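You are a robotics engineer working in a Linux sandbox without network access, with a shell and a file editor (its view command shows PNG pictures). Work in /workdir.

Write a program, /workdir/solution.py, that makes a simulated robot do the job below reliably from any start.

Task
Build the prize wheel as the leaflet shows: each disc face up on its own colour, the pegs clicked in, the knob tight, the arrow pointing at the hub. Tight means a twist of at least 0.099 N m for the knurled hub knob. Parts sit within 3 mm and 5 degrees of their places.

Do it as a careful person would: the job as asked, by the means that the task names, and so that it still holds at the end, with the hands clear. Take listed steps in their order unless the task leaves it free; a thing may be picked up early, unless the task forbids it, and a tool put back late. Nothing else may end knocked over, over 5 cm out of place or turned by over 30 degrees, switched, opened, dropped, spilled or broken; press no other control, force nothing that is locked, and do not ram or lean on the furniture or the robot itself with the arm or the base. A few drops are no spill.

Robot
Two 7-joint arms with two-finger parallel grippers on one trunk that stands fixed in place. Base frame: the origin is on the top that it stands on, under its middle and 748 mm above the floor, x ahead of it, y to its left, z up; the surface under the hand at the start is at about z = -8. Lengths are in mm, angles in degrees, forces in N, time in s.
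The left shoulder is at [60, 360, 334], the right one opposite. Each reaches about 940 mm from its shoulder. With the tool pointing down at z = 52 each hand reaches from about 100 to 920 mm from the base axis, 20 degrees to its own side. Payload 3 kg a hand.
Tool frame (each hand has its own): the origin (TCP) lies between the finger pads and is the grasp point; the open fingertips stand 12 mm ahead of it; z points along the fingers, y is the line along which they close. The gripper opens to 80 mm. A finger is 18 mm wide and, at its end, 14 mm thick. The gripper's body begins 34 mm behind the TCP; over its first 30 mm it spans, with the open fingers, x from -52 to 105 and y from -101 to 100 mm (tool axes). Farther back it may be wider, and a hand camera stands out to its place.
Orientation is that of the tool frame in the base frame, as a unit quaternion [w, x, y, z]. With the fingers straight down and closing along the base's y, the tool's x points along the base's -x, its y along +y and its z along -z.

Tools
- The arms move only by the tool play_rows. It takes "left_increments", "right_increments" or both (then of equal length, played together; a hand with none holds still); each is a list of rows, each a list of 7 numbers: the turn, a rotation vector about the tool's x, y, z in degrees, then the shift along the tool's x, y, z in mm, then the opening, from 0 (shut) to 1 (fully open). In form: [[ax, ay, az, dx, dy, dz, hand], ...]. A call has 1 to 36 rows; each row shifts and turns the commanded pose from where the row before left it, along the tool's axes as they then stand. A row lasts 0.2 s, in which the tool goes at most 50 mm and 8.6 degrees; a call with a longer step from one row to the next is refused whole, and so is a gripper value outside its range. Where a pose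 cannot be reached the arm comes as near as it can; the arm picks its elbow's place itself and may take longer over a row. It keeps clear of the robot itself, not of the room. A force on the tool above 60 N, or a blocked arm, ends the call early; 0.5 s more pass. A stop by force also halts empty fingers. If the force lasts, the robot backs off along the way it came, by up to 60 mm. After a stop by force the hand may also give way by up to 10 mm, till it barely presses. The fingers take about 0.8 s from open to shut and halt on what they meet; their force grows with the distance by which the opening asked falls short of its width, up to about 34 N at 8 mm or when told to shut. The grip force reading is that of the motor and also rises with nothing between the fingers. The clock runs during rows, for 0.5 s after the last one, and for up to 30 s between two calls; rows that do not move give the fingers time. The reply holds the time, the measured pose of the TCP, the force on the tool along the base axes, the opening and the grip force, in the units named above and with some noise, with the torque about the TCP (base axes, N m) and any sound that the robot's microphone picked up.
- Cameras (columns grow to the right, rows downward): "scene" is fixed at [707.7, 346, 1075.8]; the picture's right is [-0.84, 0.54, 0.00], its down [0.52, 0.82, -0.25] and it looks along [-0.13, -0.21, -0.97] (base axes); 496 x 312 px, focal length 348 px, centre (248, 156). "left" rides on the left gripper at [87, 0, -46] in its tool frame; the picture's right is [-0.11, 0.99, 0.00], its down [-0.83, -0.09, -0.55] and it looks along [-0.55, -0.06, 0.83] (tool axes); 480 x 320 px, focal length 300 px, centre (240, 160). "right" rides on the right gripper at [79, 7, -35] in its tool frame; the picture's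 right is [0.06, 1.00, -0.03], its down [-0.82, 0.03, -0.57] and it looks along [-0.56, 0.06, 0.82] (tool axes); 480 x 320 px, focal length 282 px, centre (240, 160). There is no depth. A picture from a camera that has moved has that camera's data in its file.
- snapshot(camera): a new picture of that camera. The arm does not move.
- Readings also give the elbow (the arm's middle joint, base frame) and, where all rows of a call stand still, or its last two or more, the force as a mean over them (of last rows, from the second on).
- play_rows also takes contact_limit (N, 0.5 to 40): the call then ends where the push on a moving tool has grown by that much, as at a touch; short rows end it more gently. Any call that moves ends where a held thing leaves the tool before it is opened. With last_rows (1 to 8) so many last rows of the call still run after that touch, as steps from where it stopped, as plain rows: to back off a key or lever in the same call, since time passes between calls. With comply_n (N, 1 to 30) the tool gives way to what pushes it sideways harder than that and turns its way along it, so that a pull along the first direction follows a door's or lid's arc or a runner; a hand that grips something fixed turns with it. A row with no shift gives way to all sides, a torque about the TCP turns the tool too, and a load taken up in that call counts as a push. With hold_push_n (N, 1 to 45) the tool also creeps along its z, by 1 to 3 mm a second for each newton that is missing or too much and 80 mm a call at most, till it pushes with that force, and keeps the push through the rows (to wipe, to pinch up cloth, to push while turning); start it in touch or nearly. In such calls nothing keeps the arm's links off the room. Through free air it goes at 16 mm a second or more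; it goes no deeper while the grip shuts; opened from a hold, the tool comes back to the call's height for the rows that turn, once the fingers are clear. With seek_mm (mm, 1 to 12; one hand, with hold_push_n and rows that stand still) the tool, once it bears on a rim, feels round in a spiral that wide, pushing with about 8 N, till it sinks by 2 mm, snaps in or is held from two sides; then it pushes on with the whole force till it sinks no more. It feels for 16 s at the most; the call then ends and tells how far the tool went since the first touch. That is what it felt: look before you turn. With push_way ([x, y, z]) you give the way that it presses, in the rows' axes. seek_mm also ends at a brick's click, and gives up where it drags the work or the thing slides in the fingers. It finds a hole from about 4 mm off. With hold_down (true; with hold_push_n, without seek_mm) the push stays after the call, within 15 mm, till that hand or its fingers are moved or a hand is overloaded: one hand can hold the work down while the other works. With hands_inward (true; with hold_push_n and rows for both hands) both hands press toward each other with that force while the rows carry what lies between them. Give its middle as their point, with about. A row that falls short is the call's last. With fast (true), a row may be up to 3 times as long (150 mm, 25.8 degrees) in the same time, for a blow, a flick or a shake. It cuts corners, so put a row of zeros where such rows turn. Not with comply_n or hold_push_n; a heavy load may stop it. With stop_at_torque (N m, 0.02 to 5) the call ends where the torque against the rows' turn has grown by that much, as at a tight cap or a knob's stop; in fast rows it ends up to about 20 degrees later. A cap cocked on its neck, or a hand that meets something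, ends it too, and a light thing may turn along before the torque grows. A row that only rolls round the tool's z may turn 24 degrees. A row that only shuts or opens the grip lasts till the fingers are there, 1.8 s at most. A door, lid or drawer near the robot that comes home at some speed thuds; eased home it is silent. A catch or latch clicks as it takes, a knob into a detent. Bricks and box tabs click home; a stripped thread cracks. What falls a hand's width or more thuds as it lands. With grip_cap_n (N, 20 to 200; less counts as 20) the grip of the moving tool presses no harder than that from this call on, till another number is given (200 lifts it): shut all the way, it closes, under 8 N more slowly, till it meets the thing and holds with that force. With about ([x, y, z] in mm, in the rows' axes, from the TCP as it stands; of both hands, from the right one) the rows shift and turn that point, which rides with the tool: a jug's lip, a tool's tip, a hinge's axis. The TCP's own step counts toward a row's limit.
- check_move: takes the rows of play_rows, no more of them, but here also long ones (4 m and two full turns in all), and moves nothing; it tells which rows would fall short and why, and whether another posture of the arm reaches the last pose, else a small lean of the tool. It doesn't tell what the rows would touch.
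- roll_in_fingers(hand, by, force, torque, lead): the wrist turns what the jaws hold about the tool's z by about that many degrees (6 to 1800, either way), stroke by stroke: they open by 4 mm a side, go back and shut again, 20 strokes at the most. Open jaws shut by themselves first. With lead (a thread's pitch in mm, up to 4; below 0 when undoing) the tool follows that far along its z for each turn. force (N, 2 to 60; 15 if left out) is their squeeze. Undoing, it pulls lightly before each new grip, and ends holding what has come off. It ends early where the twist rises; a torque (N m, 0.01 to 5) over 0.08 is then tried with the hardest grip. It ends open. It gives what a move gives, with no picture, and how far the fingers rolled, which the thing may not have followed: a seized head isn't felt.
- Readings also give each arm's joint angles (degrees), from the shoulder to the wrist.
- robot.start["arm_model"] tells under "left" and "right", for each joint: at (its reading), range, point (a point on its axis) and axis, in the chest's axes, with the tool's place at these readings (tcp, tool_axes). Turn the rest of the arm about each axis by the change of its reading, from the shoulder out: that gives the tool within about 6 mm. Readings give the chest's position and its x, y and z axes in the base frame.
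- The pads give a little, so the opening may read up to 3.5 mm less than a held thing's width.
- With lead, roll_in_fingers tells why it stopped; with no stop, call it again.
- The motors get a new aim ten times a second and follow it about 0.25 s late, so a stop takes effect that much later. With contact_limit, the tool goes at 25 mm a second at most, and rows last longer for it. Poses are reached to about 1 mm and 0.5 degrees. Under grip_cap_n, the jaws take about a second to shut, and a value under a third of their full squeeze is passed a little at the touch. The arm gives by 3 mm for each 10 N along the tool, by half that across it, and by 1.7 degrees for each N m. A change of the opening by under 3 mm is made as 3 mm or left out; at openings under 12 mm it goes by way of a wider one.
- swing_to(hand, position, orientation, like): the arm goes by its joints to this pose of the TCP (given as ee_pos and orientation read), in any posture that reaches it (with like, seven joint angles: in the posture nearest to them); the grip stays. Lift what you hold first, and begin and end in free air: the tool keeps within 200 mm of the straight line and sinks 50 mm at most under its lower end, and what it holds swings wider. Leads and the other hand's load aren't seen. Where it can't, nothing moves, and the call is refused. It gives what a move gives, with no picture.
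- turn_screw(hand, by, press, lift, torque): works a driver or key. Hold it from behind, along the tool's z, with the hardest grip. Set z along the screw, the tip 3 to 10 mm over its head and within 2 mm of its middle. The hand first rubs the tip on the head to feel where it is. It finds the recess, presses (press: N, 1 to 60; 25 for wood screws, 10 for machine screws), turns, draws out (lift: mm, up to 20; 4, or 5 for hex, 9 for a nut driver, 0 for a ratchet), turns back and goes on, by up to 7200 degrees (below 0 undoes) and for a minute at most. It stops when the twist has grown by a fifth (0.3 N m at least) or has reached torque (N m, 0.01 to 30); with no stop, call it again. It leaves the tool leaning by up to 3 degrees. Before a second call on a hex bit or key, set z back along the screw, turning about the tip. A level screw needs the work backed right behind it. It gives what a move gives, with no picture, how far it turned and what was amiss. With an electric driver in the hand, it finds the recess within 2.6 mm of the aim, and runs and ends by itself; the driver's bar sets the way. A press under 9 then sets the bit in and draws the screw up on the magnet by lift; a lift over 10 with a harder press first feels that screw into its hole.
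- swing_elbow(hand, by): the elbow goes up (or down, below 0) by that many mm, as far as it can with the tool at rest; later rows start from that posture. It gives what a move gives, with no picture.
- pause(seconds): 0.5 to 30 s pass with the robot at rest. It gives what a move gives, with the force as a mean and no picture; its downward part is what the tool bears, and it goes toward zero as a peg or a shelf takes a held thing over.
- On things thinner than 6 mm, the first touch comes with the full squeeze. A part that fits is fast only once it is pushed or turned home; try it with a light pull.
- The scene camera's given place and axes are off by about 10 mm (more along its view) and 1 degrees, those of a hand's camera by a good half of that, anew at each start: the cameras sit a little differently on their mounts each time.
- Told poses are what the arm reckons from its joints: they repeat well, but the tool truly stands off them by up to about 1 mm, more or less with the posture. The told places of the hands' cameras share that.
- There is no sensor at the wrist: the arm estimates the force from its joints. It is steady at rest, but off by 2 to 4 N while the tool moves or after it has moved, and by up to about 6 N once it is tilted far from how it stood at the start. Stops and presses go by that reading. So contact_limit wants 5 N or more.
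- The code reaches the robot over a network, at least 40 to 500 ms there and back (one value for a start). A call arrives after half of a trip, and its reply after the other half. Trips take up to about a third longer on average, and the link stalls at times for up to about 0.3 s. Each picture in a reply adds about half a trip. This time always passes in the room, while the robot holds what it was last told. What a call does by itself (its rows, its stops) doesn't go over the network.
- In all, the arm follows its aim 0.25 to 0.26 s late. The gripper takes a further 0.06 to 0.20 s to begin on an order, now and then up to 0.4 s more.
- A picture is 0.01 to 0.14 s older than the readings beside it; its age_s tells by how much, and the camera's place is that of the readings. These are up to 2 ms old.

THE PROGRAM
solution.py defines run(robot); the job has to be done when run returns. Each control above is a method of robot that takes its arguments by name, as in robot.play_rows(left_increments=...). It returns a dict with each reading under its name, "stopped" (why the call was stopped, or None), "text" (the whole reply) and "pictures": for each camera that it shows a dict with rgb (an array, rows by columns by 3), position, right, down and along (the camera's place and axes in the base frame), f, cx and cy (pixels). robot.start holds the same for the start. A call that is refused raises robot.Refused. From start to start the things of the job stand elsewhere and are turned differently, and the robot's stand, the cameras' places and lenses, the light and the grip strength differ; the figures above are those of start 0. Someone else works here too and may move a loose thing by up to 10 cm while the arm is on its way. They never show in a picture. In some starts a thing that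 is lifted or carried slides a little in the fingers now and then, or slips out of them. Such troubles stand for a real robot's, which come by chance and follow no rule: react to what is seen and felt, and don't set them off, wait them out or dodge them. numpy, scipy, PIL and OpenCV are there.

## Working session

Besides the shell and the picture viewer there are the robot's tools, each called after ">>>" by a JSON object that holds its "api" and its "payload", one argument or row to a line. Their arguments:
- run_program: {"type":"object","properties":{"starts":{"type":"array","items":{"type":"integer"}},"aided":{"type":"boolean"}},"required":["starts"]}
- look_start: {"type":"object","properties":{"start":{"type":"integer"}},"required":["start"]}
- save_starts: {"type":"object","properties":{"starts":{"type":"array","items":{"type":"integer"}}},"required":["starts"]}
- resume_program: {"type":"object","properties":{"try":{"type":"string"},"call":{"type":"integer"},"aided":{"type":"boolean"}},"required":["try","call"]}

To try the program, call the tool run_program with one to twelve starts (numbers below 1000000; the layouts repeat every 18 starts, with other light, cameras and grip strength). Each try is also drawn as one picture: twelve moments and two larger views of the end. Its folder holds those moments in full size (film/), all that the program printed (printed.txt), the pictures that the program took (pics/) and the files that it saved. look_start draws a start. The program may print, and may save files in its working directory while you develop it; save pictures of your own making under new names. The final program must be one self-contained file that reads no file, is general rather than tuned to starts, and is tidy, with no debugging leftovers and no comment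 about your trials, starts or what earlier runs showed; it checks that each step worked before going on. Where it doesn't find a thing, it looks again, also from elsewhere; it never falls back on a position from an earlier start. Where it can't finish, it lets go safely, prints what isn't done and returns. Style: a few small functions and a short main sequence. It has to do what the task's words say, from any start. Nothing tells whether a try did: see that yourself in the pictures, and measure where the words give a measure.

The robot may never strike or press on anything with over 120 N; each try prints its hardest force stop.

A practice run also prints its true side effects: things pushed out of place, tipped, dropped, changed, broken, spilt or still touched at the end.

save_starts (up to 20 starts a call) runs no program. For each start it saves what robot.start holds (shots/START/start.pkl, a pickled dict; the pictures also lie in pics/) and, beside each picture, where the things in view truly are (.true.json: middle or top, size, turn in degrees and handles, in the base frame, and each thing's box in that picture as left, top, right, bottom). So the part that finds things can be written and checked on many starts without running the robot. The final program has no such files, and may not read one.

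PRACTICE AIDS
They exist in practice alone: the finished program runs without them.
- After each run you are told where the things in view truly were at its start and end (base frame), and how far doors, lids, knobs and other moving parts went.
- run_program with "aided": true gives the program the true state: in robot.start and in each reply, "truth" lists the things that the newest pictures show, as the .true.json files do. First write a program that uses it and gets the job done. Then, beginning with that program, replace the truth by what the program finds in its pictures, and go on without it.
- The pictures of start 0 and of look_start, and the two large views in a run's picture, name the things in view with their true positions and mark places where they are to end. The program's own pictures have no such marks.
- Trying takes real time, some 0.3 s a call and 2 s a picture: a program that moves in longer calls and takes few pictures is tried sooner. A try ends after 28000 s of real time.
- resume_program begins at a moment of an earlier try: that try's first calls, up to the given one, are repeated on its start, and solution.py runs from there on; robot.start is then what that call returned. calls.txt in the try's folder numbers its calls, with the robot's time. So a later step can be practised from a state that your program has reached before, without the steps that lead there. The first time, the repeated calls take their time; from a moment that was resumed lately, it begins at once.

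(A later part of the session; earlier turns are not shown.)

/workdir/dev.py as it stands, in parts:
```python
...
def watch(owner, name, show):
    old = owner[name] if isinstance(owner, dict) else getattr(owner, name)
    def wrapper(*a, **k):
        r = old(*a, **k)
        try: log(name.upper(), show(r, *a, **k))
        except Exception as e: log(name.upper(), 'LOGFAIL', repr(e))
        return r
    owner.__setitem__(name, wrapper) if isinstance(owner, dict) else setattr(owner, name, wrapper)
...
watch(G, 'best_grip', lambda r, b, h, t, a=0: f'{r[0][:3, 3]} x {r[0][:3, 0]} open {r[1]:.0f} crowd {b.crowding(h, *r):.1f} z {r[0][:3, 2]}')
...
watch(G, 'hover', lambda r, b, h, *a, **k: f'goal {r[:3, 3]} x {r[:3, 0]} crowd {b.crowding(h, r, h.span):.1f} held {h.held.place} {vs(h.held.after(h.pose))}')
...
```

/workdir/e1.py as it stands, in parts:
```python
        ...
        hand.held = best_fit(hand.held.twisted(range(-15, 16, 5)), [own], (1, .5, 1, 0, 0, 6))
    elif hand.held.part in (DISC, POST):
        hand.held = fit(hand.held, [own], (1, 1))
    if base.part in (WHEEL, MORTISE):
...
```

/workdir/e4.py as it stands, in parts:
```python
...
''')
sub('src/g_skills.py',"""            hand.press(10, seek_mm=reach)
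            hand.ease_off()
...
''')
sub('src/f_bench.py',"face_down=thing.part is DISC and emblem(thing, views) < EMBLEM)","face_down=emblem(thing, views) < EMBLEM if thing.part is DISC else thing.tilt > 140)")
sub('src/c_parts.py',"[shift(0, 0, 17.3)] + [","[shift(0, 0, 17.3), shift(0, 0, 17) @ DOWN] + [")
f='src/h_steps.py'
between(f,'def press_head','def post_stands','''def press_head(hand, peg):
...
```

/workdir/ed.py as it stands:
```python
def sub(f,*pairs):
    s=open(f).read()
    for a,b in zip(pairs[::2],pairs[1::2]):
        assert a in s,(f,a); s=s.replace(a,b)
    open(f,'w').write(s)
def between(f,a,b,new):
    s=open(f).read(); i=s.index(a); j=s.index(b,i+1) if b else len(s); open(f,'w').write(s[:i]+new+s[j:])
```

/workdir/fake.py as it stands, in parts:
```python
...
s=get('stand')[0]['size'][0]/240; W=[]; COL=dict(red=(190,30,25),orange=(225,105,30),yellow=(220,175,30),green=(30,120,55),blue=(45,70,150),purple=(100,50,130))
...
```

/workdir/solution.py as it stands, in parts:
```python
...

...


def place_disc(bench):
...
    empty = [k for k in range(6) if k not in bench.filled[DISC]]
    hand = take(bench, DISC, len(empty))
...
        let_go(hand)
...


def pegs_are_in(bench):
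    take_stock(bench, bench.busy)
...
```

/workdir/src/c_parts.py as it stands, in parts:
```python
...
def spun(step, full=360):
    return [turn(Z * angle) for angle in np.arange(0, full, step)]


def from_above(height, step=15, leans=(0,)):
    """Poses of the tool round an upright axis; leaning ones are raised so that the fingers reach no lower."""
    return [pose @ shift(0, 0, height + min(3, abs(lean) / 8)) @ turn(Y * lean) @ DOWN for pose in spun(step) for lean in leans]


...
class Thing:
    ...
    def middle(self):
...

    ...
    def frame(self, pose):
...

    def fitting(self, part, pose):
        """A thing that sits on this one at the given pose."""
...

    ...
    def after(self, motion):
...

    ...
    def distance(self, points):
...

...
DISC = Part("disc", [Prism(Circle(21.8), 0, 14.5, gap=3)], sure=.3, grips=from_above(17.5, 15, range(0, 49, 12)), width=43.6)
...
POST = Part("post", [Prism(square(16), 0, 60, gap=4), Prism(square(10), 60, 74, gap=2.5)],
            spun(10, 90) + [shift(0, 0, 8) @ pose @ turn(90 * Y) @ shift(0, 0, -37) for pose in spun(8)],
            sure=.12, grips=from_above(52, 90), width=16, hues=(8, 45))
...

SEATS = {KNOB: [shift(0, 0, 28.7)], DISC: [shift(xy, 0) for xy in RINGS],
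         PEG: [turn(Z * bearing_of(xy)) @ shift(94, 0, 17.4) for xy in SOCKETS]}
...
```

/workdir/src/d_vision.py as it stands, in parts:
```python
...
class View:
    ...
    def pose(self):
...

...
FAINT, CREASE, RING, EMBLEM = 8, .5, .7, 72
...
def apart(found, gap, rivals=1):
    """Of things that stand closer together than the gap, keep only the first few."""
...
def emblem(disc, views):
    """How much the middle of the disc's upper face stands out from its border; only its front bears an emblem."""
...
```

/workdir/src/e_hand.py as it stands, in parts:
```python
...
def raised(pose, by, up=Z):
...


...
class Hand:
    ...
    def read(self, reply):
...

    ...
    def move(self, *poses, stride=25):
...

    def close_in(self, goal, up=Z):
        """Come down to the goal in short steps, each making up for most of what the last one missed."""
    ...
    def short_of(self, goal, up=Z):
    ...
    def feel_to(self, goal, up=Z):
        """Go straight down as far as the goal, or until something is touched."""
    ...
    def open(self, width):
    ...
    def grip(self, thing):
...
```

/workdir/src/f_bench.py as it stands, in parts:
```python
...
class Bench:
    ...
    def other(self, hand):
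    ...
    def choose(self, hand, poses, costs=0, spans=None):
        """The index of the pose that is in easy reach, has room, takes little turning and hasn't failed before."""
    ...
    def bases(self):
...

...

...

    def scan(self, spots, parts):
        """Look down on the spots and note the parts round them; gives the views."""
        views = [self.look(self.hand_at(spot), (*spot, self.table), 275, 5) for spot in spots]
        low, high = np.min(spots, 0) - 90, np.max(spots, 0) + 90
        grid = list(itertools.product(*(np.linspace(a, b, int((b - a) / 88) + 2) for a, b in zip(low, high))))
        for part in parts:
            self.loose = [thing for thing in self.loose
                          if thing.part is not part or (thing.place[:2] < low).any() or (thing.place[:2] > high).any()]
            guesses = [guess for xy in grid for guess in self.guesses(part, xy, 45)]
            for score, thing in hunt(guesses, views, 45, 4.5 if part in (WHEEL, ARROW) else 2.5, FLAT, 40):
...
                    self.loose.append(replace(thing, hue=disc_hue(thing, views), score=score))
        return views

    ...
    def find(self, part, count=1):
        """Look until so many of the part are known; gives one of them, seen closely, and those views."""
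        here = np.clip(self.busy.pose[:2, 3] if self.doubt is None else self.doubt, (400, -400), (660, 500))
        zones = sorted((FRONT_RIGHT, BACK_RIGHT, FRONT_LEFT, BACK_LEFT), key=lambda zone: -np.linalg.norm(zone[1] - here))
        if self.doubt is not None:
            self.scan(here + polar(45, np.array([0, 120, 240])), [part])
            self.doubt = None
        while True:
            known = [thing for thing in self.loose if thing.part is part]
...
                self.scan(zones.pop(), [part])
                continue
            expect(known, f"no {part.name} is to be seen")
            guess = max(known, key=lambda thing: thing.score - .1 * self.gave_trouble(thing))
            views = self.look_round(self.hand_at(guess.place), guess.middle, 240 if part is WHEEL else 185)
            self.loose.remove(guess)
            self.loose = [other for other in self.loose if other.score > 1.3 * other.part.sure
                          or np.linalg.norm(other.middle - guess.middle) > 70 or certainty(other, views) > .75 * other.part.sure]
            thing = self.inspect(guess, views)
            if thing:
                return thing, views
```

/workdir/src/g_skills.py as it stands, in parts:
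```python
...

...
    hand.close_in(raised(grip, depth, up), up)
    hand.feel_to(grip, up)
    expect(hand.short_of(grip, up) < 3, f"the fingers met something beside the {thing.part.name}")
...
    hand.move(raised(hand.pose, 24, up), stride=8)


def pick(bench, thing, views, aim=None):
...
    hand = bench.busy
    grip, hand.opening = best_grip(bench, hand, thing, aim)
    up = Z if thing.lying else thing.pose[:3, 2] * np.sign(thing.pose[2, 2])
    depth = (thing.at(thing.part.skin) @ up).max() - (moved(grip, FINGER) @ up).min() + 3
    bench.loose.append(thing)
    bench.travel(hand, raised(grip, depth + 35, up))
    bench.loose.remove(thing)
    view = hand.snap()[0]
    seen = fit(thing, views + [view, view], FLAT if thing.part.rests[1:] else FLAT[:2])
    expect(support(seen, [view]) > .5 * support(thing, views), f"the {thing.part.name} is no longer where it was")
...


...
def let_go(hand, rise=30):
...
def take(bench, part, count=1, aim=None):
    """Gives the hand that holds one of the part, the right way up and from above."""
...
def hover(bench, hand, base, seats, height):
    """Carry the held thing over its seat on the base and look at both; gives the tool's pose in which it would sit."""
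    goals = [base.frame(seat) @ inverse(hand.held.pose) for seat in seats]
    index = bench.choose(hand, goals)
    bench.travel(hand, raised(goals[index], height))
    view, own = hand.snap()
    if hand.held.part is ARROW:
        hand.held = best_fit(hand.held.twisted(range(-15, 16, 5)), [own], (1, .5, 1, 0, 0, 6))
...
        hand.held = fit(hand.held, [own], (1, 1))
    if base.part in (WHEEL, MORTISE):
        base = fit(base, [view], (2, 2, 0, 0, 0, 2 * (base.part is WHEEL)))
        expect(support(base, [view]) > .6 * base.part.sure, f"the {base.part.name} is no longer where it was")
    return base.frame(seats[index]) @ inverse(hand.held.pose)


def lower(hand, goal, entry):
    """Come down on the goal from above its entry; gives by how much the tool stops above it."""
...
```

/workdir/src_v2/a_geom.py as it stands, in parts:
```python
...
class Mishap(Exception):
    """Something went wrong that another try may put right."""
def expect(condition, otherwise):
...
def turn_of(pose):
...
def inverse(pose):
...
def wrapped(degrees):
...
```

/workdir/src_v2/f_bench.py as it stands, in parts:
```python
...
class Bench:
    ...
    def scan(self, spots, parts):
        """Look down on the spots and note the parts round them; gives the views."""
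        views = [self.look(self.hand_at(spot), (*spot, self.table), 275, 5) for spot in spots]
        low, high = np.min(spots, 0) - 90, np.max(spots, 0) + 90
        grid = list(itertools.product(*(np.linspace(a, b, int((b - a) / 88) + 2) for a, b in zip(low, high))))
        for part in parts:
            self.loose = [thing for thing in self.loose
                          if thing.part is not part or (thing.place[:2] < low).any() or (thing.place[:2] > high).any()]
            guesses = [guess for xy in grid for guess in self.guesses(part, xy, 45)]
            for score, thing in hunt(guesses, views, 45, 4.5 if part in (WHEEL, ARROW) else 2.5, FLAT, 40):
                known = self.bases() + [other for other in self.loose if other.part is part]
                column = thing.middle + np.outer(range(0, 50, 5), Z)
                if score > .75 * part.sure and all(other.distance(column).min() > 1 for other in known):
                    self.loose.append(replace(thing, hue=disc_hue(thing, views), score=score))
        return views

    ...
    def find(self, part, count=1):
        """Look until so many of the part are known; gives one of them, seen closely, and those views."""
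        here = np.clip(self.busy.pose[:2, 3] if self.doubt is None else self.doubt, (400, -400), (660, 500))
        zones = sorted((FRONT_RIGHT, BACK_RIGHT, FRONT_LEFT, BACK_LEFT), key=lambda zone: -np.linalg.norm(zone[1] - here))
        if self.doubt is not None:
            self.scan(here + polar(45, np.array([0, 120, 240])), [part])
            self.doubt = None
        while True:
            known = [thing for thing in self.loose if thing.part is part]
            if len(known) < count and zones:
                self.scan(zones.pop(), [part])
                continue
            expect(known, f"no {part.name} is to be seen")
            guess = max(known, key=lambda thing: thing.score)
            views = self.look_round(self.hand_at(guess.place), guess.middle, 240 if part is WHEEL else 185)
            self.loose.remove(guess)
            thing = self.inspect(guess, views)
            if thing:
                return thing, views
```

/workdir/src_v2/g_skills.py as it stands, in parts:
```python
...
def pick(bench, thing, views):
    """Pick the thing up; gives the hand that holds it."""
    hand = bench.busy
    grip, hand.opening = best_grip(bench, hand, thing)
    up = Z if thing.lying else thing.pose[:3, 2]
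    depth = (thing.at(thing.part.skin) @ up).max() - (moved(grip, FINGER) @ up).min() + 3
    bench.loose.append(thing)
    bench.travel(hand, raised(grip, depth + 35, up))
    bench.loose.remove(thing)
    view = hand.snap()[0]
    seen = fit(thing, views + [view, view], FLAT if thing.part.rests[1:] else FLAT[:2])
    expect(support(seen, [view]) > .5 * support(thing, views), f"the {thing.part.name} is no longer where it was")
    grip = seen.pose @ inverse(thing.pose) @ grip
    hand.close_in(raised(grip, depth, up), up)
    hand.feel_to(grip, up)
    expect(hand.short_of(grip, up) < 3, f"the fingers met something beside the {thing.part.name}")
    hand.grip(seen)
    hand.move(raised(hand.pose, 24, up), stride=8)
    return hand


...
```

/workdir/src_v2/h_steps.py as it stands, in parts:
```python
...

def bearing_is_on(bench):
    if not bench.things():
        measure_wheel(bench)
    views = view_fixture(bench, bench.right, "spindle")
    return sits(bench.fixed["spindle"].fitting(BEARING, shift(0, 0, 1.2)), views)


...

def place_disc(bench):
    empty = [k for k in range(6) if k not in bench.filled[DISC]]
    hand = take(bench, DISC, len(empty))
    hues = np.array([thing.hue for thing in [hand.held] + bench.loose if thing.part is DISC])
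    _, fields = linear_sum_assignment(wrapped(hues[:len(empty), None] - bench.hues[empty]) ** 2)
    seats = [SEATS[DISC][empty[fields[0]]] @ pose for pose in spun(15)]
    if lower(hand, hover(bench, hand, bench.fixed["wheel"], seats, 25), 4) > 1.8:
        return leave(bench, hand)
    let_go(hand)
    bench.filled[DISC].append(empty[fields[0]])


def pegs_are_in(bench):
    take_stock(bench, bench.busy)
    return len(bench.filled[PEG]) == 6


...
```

```bash
cd /workdir
cat > e5.py <<'E'
from ed import *
sub('src/g_skills.py',
'''def pick(bench, thing, views, aim=None):''','''def grasp(hand, thing, grip, depth, up=Z):
    hand.close_in(raised(grip, depth, up), up)
    hand.feel_to(grip, up)
    expect(hand.short_of(grip, up) < 3, f"the fingers met something beside the {thing.part.name}")
    hand.grip(thing)
    hand.move(raised(hand.pose, 24, up), stride=8)


def pick(bench, thing, views, aim=None):''',
'''    grip = seen.pose @ inverse(thing.pose) @ grip
    hand.close_in(raised(grip, depth, up), up)
    hand.feel_to(grip, up)
    expect(hand.short_of(grip, up) < 3, f"the fingers met something beside the {thing.part.name}")
    hand.grip(seen)
    hand.move(raised(hand.pose, 24, up), stride=8)
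    return hand
''','''    grasp(hand, seen, seen.pose @ inverse(thing.pose) @ grip, depth, up)
''',
'''    """Pick the thing up; gives the hand that holds it."""
''','''    """Pick the thing up with the hand that has just looked at it."""
''',
"    elif hand.held.part in (DISC, POST):\n","    elif hand.held.part is POST:\n")
sub('dev.py',"watch(G, 'pick', lambda r, *a: f'held {r.held.place} {turn_of(r.held.pose)}')","watch(G, 'pick', lambda r, b, *a: f'held {b.busy.held.place} {turn_of(b.busy.held.pose)}')")
f='src/h_steps.py'
between(f,'def place_disc','def pegs_are_in','''def field_for(bench, disc, empty):
    """The field of the disc's colour; the other discs help to tell near colours apart."""
    hues = np.array([disc.hue] + [thing.hue for thing in bench.loose if thing.part is DISC][:len(empty) - 1])
    misfit = wrapped(hues[:, None] - bench.hues[empty]) ** 2
    misfit[1:] = np.minimum(misfit[1:], 200)
    return empty[linear_sum_assignment(misfit)[1][0]]


def place_disc(bench):
    """A disc that stops high is taken again a quarter turn round, which centres it over its ring."""
    empty = [k for k in range(6) if k not in bench.filled[DISC]]
    hand = take(bench, DISC, len(empty))
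    field = field_for(bench, hand.held, empty)
    for play in 1, 1.5, 2:
        goal = hover(bench, hand, bench.fixed["wheel"], [SEATS[DISC][field] @ pose for pose in spun(15)], 25)
        disc, height = hand.held.after(goal), lower(hand, goal, 4)
        let_go(hand)
        if height < play:
            return bench.filled[DISC].append(field)
        grips = [disc.frame(grip) for grip in from_above(17.5) if abs(disc.frame(grip)[:3, 1] @ goal[:3, 1]) < .3]
        grasp(hand, disc, grips[bench.choose(hand, grips)], 18)
    raise Mishap("the disc does not sink into its ring")


''')
f='src/f_bench.py'
sub(f,'''                known = self.bases() + [other for other in self.loose if other.part is part]
                column = thing.middle + np.outer(range(0, 50, 5), Z)
                if score > .75 * part.sure and all(other.distance(column).min() > 1 for other in known):
''','''                if score > .75 * part.sure and self.is_new(thing, views):
''',
'''    def scan(self''','''    def is_new(self, thing, views):
        """Whether a find is not a known thing over again, a piece of the stand or the wheel, or an empty ring."""
        twins = [other for other in self.loose if other.part is thing.part]
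        if thing.part is DISC and emblem(thing, views) < EMBLEM:
            twins += [self.fixed["wheel"].fitting(DISC, seat) for seat in SEATS[DISC]]
        column = thing.middle + np.outer(range(-15, 50, 5), Z)
        return all(twin.distance(column).min() > 1 for twin in twins) and all(base.distance(column[3:]).min() > 1 for base in self.bases())

    def gave_trouble(self, thing):
        return sum(np.linalg.norm(pose[:2, 3] - thing.middle[:2]) < 20 for pose in self.failed)

    def scan(self''',
"            if len(known) < count and zones:","            if sum(not self.gave_trouble(thing) for thing in known) < count and zones:",
"key=lambda thing: thing.score)","key=lambda thing: thing.score - .1 * self.gave_trouble(thing))")
f='src/h_steps.py'; s=open(f).read(); i=s.index('SEATS = {'); j=s.index('def bearing_is_on'); block=s[i:j]
open(f,'w').write(s[:i]+s[j:]); open('src/c_parts.py','a').write('\n'+block.rstrip()+'\n')
E
./py e5.py; python3 build.py limit=2100; ./smoke.sh "9 flip=1" "10 slip=bearing,wheel,post,disc"
```

```text
1543 lines
   1 end 689.2000000000189 calls 526 pics 137
   1 cpu 119 [('wh', 0, 0, 20), ('be', 0, 0, 1), ('kn', 0, 0, 47), ('po', -57, 117, 0), ('di', 50, -34, 20), ('di', 4, 60, 20), ('di', -50, 34, 20), ('di', 54, 26, 20), ('di', -54, -26, 20), ('di', -4, -60, 20), ('pe', 88, -6, 36), ('pe', 38, -79, 36), ('pe', 49, 73, 36), ('pe', -50, -73, 36), ('pe', -88, 6, 36), ('pe', -39, 79, 36), ('ar', -57, 117, 57)]
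   1 Mishap: the bearing slipped out of the fingers
   1 Mishap: the wheel slipped out of the fingers
   1 Mishap: the disc slipped out of the fingers
   1 Mishap: the post slipped out of the fingers
   1 end 831.200000000042 calls 646 pics 181
   1 cpu 179 [('wh', 0, 0, 20), ('be', 0, 0, 1), ('kn', 0, 0, 47), ('po', -93, 92, 0), ('di', -52, -30, 20), ('di', 52, -30, 20), ('di', 52, 30, 20), ('di', 0, -60, 20), ('di', 0, 60, 20), ('di', -52, 30, 20), ('pe', -45, -76, 36), ('pe', 44, -76, 36), ('pe', -45, 77, 36), ('pe', -89, 0, 36), ('pe', 88, 0, 36), ('pe', 44, 77, 36), ('ar', -93, 92, 57)]
```

```bash
cd /workdir && ls && wc -l src/*.py solution.py
```

```text
build.py
crop.py
dev.py
e1.py
e2.py
e3.py
e4.py
e5.py
ed.py
ex
fake.py
fix0l.pkl
fix0r.pkl
k1.py
key.sh
lg.sh
m1.py
m2.py
m3.py
m4.py
meas.py
mont.py
off.py
on.py
par.sh
pics
py
runs
sh.py
shots
smoke.sh
solution.py
src
src_v1
src_v2
start0
t1.py
t2.py
t3.py
t30.py
t31.py
t32.py
t33.py
t34.py
t35.py
t36.py
t37.py
t38.py
t4.py
t5.py
t6.py
t7.py
t8.py
t9.py
u1.py
u2.py
v
   164 src/a_geom.py
    47 src/b_kin.py
   158 src/c_parts.py
   243 src/d_vision.py
   174 src/e_hand.py
   183 src/f_bench.py
   177 src/g_skills.py
   297 src/h_steps.py
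  1543 solution.py
  2986 total
```

```bash
cd /workdir && cat src/h_steps.py
```

```text
# ---------------------------------------------------------------- getting to know the bench

def best(found, part):
    expect(found and found[0][0] > part.sure, f"the {part.name} is not to be seen")
    return found[0][1]


def circle_wheel(bench, hand, target):
    ways = (300, 35, -70), (165, 25, -10), (215, 10, 60), (205, 42, 140)
    return [bench.look(hand, target, distance, slant, yaw - 40 * (hand is bench.left)) for distance, slant, yaw in ways]


def measure_wheel(bench):
    """The wheel tells the kit's size, the table's height and how the right camera sits."""
    hand = bench.right
    view = bench.look(hand, (500, -240, 0), 400, 0)
    places = [place for xy in itertools.product((430, 530), (-300, -200))
              for place in along_sight(view, np.r_[xy, 5.], range(-48, 49, 16))]
    wheel = best(hunt(resting(WHEEL, 1, places), [view], 70, 5, (9, 9, 9, 0, 0, 3)), WHEEL)
    views = [view] + circle_wheel(bench, hand, (*wheel.place[:2], 25))
    wheel = calibrate(wheel, views, 20, 5)
    bench.size, bench.table = wheel.size, wheel.place[2] - 20.2 * wheel.size
    bench.loose.append(wheel)
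    views += bench.scan(FRONT_RIGHT, (BEARING, KNOB, POST))
    guesses = [Thing(BOARD, shift(wheel.place[:2], bench.table) @ turn(Z * yaw) @ shift(45 * bench.size * X), bench.size)
               for yaw in range(-25, 26)]
    bench.find_board("right board", views, guesses, 4)


def find_stand(bench, hand):
    """Find the stand, its spindle and its socket for the post."""
    view = bench.look(hand, (500, 60, bench.table), 400, 0)
    stand = best(hunt(resting(STAND, bench.size, [(480, 60, bench.table)]), [view], 180, 5, (5, 5, 0, 0, 0, 3)), STAND)
    corners = [fit(stand.fitting(MORTISE, pose @ shift(CORNER, 0) @ turn(225 * Z)), [view], (1, 1, 0)) for pose in spun(90)]
    index = np.argmax([certainty(corner, [view]) for corner in corners])
    stand.pose = stand.pose @ spun(90)[index]
    bench.fixed.update(stand=stand, spindle=stand.fitting(SPINDLE, np.eye(4)), mortise=corners[index])


def view_fixture(bench, hand, name):
    """Look closely at the spindle or the post's socket; gives the views."""
    for _ in range(2):
        if name in bench.fixed:
            views = bench.look_round(hand, bench.fixed[name].at([0, 0, 35]), 200)
            for _, guess in search([bench.fixed[name]], views, 30, 1.5)[:1]:
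                seen = fit(guess, views, FLAT if guess.part is MORTISE else FLAT[:2])
                if support(seen, views) > seen.part.sure:
                    bench.fixed[name] = seen
                    return views
        find_stand(bench, hand)
    raise Mishap(f"the {name} is not to be seen")


def survey_left(bench):
    """Learn how the left camera sits, and find what lies on its side."""
    wheel = bench.fixed["wheel"]
    views = circle_wheel(bench, bench.left, wheel.at([0, 0, 10]))
    bench.fixed["wheel"] = wheel = calibrate(wheel, views, 0, 0)
    bench.hues = field_hues(wheel, views)
    views = bench.scan(BACK_LEFT, (DISC, ARROW)) + bench.scan(FRONT_LEFT[::-1], (DISC, ARROW, PEG))
    board = Thing(BOARD, shift(540, 350, bench.table), bench.size)
    board.load = tuple(board.fitting(HOLDER, shift(x, y, 12)) for x in (65, 115) for y in (-90, -40, 10))
    bench.find_board("left board", views, board.twisted(range(-24, 25, 2)), 120)


def view_wheel(bench, hand):
    """Find the mounted wheel anew, as it turns freely; gives the views."""
    wheel = bench.fixed["wheel"]
    views = [bench.look(hand, wheel.at([0, 0, 5]), 260, 24, yaw) for yaw in (-60, 60)]
    for reach in 6, 110:
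        for _, guess in search(wheel.twisted(range(-30, 30, 3)), views, reach, 3)[:1]:
            seen = fit(guess, views, FLAT)
            if support(seen, views) > WHEEL.sure:
                bench.fixed["wheel"], bench.fixed["stand"].place[:2] = seen, seen.place[:2]
                return views
    raise Mishap("the wheel is not to be seen on its stand")


def still_there(thing, views):
    return emblem(thing, views) > EMBLEM if thing.part is DISC else support(fit(thing, views, (1, 1, 1)), views) > thing.part.sure


def take_stock(bench, hand):
    """Note which discs and pegs sit on the wheel."""
    views = view_wheel(bench, hand)
    wheel = bench.fixed["wheel"]
    hues = field_hues(wheel, views)
    wheel.pose = wheel.pose @ spun(60)[np.argmin([np.nansum(abs(wrapped(np.roll(hues, -k) - bench.hues))) for k in range(6)])]
    for part, seats in SEATS.items():
        bench.filled[part] = [k for k in bench.filled[part] if still_there(wheel.fitting(part, seats[k]), views)]
    wheel.load = tuple(wheel.fitting(part, SEATS[part][k]) for part in SEATS for k in bench.filled[part])


# ---------------------------------------------------------------- the leaflet's steps

def bearing_is_on(bench):
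    if not bench.things():
        measure_wheel(bench)
    views = view_fixture(bench, bench.right, "spindle")
    return sits(bench.fixed["spindle"].fitting(BEARING, shift(0, 0, 1.2)), views)


def mount_bearing(bench):
    """The bearing slides the last bit by itself, as the spindle would meet the palm."""
    hand = take(bench, BEARING)
    tip = hover(bench, hand, bench.fixed["spindle"], [shift(0, 0, 57) @ pose for pose in spun(15)], 25)
    seat(hand, raised(tip, -40), 40, 12)


def wheel_is_on(bench):
    return "wheel" in bench.fixed and view_wheel(bench, bench.right)


def mount_wheel(bench):
    hand = take(bench, WHEEL)
    seats = [shift(0, 0, 21.3) @ pose for pose in spun(15)]
    goal = hover(bench, hand, bench.fixed["spindle"], seats, 65)
    wheel = hand.held.after(goal)
    seat(hand, goal, 45 * bench.size, 15)
    bench.fixed["wheel"] = wheel


def knob_is_tight(bench):
    return bench.tight


def screw_knob(bench):
    hand = take(bench, KNOB)
    spindle = bench.fixed["wheel"].fitting(SPINDLE, shift(0, 0, -21.3))
    goal = hover(bench, hand, spindle, [shift(0, 0, 50) @ pose for pose in spun(15)], 25)
    lower(hand, goal, 10)
    hand.held = None
    for _ in range(5):
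        bench.tight = "twist" in (hand.call("roll_in_fingers", hand=hand.side, by=1800, lead=1.25, torque=.16)["stopped"] or "")
        if bench.tight:
            break
    let_go(hand)
    expect(bench.tight, "the knob does not get tight")
    wheel = bench.fixed["wheel"]
    bench.filled[KNOB] = [0]
    wheel.load = wheel.fitting(KNOB, SEATS[KNOB][0]),


def discs_are_in(bench):
    if bench.hues is None:
        view_wheel(bench, bench.right)
        survey_left(bench)
    take_stock(bench, bench.left)
    return len(bench.filled[DISC]) == 6


def field_for(bench, disc, empty):
    """The field of the disc's colour; the other discs help to tell near colours apart."""
    hues = np.array([disc.hue] + [thing.hue for thing in bench.loose if thing.part is DISC][:len(empty) - 1])
    misfit = wrapped(hues[:, None] - bench.hues[empty]) ** 2
    misfit[1:] = np.minimum(misfit[1:], 200)
    return empty[linear_sum_assignment(misfit)[1][0]]


def place_disc(bench):
    """A disc that stops high is taken again a quarter turn round, which centres it over its ring."""
    empty = [k for k in range(6) if k not in bench.filled[DISC]]
    hand = take(bench, DISC, len(empty))
    field = field_for(bench, hand.held, empty)
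    for play in 1, 1.5, 2:
        goal = hover(bench, hand, bench.fixed["wheel"], [SEATS[DISC][field] @ pose for pose in spun(15)], 25)
        disc, height = hand.held.after(goal), lower(hand, goal, 4)
        let_go(hand)
        if height < play:
            return bench.filled[DISC].append(field)
        grips = [disc.frame(grip) for grip in from_above(17.5) if abs(disc.frame(grip)[:3, 1] @ goal[:3, 1]) < .3]
        grasp(hand, disc, grips[bench.choose(hand, grips)], 18)
    raise Mishap("the disc does not sink into its ring")


def pegs_are_in(bench):
    take_stock(bench, bench.busy)
    return len(bench.filled[PEG]) == 6


def press_head(hand, peg):
    """Click in with the shut fingers a peg that only went part of the way."""
    hand.open(0)
    height = lower(hand, raised(hand.pose, peg.at([0, 0, 17])[2] + FINGERTIP - hand.pose[2, 3]), 8)
    expect(height > -4, "the peg fell out of its socket")
    hand.click()
    hand.move(raised(hand.pose, 30))
    expect("snap" in hand.heard or height < 0, "the peg did not click in")


def place_peg(bench):
    hand = take(bench, PEG)
    wheel, hand.heard = bench.fixed["wheel"], ""
    socket = min(set(range(6)) - set(bench.filled[PEG]), key=lambda k: wheel.frame(SEATS[PEG][k])[1, 3])
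    for offset in (0, 0), (1.7, 0), (-1.7, 0), (0, 1.4), (0, -1.4), (3, 0), (-3, 0):
        goal = hover(bench, hand, wheel, [SEATS[PEG][socket] @ pose for pose in spun(180)], 24) @ shift(offset, 0)
        touch = lower(hand, goal, 10)
        hand.click()
        if "snap" in hand.heard or hand.short_of(goal) < touch - 3.2:
            break
    else:
        raise Mishap("the peg does not go into its socket")
    let_go(hand, 40)
    if "snap" not in hand.heard:
        press_head(hand, wheel.fitting(PEG, SEATS[PEG][socket]))
    bench.filled[PEG].append(socket)


def post_stands(bench):
    view_wheel(bench, bench.right)
    views = view_fixture(bench, bench.right, "mortise")
    mortise = bench.fixed["mortise"]
    mortise.pose = shift(mortise.place) @ turn(Z * bearing_of(bench.fixed["wheel"].place - mortise.place))
    post = mortise.fitting(POST, POST_SEAT)
    bench.fixed.pop("post", None)
    if sits(post, views):
        bench.fixed["post"] = post
    return "post" in bench.fixed


def set_post(bench):
    hand = take(bench, POST)
    seat(hand, hover(bench, hand, bench.fixed["mortise"], [POST_SEAT @ pose for pose in spun(90)], 45), 12, 5)
    bench.fixed["post"] = bench.fixed["mortise"].fitting(POST, POST_SEAT)


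def arrow_points(bench):
    """Whether the arrow sits on the post and points at the hub; one that sits amiss is taken off again."""
    post = bench.fixed["post"]
    aim = post.fitting(ARROW, ARROW_SEAT)
    views = bench.look_round(bench.left, aim.place)
    arrow = best_fit(aim.twisted(range(-10, 11, 5)), views, (2, 2, 3, 2, 2, 6))
    if holder(bench) or certainty(arrow, views) < ARROW.sure:
        bench.fixed["post"] = fit(post, views, (1, 1))
        expect(sits(post, views) or post_stands(bench), "the post no longer stands")
        return False
    if abs(bearing_of(arrow.local(bench.fixed["wheel"].place))) < 3.5 and abs(arrow.place[2] - aim.place[2]) < 2.8:
        bench.fixed["arrow"] = arrow
        return True
    pick(bench, arrow, views)
    return False


def fit_arrow(bench):
    post = bench.fixed["post"]
    hand = take(bench, ARROW, aim=post.frame(ARROW_SEAT))
    seat(hand, hover(bench, hand, post, [ARROW_SEAT], 40), 14, 5)


STEPS = [(BEARING, bearing_is_on, mount_bearing), (WHEEL, wheel_is_on, mount_wheel), (KNOB, knob_is_tight, screw_knob),
         (DISC, discs_are_in, place_disc), (PEG, pegs_are_in, place_peg), (DISC, discs_are_in, place_disc),
         (POST, post_stands, set_post), (ARROW, arrow_points, fit_arrow)]


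def recover(bench, part, again):
    """Draw back after a mishap, and remember what not to try again and where to look for the part."""
    bench.failed += bench.chosen
    with contextlib.suppress(Mishap):
        bench.busy.move(bench.busy.pose @ shift(-30 * Z))
        if again and holder(bench) and part is not WHEEL:
            lay_down(bench, holder(bench))
    if not holder(bench):
        bench.doubt = bench.busy.pose[:2, 3]
        bench.fell.add(part)


def carry_out(bench, part, is_done, work):
    mishaps = 0
    for _ in range(25):
        bench.chosen = []
        try:
            if is_done(bench):
                return True
            work(bench)
            bench.failed, mishaps = [], 0
        except Mishap as mishap:
            print("Mishap:", mishap)
            mishaps += 1
            recover(bench, part, mishaps % 2 == 0)
            if mishaps > 5:
                break
    return False


def run(robot):
    bench = Bench(robot)
    for index, step in enumerate(STEPS):
        if not carry_out(bench, *step):
            print("Not done:", ", ".join(part.name for part, _, _ in STEPS[index:]))
            break
    for hand in bench.hands:
        with contextlib.suppress(Mishap):
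            if hand.held:
                lay_down(bench, hand)
            bench.park(hand)
```

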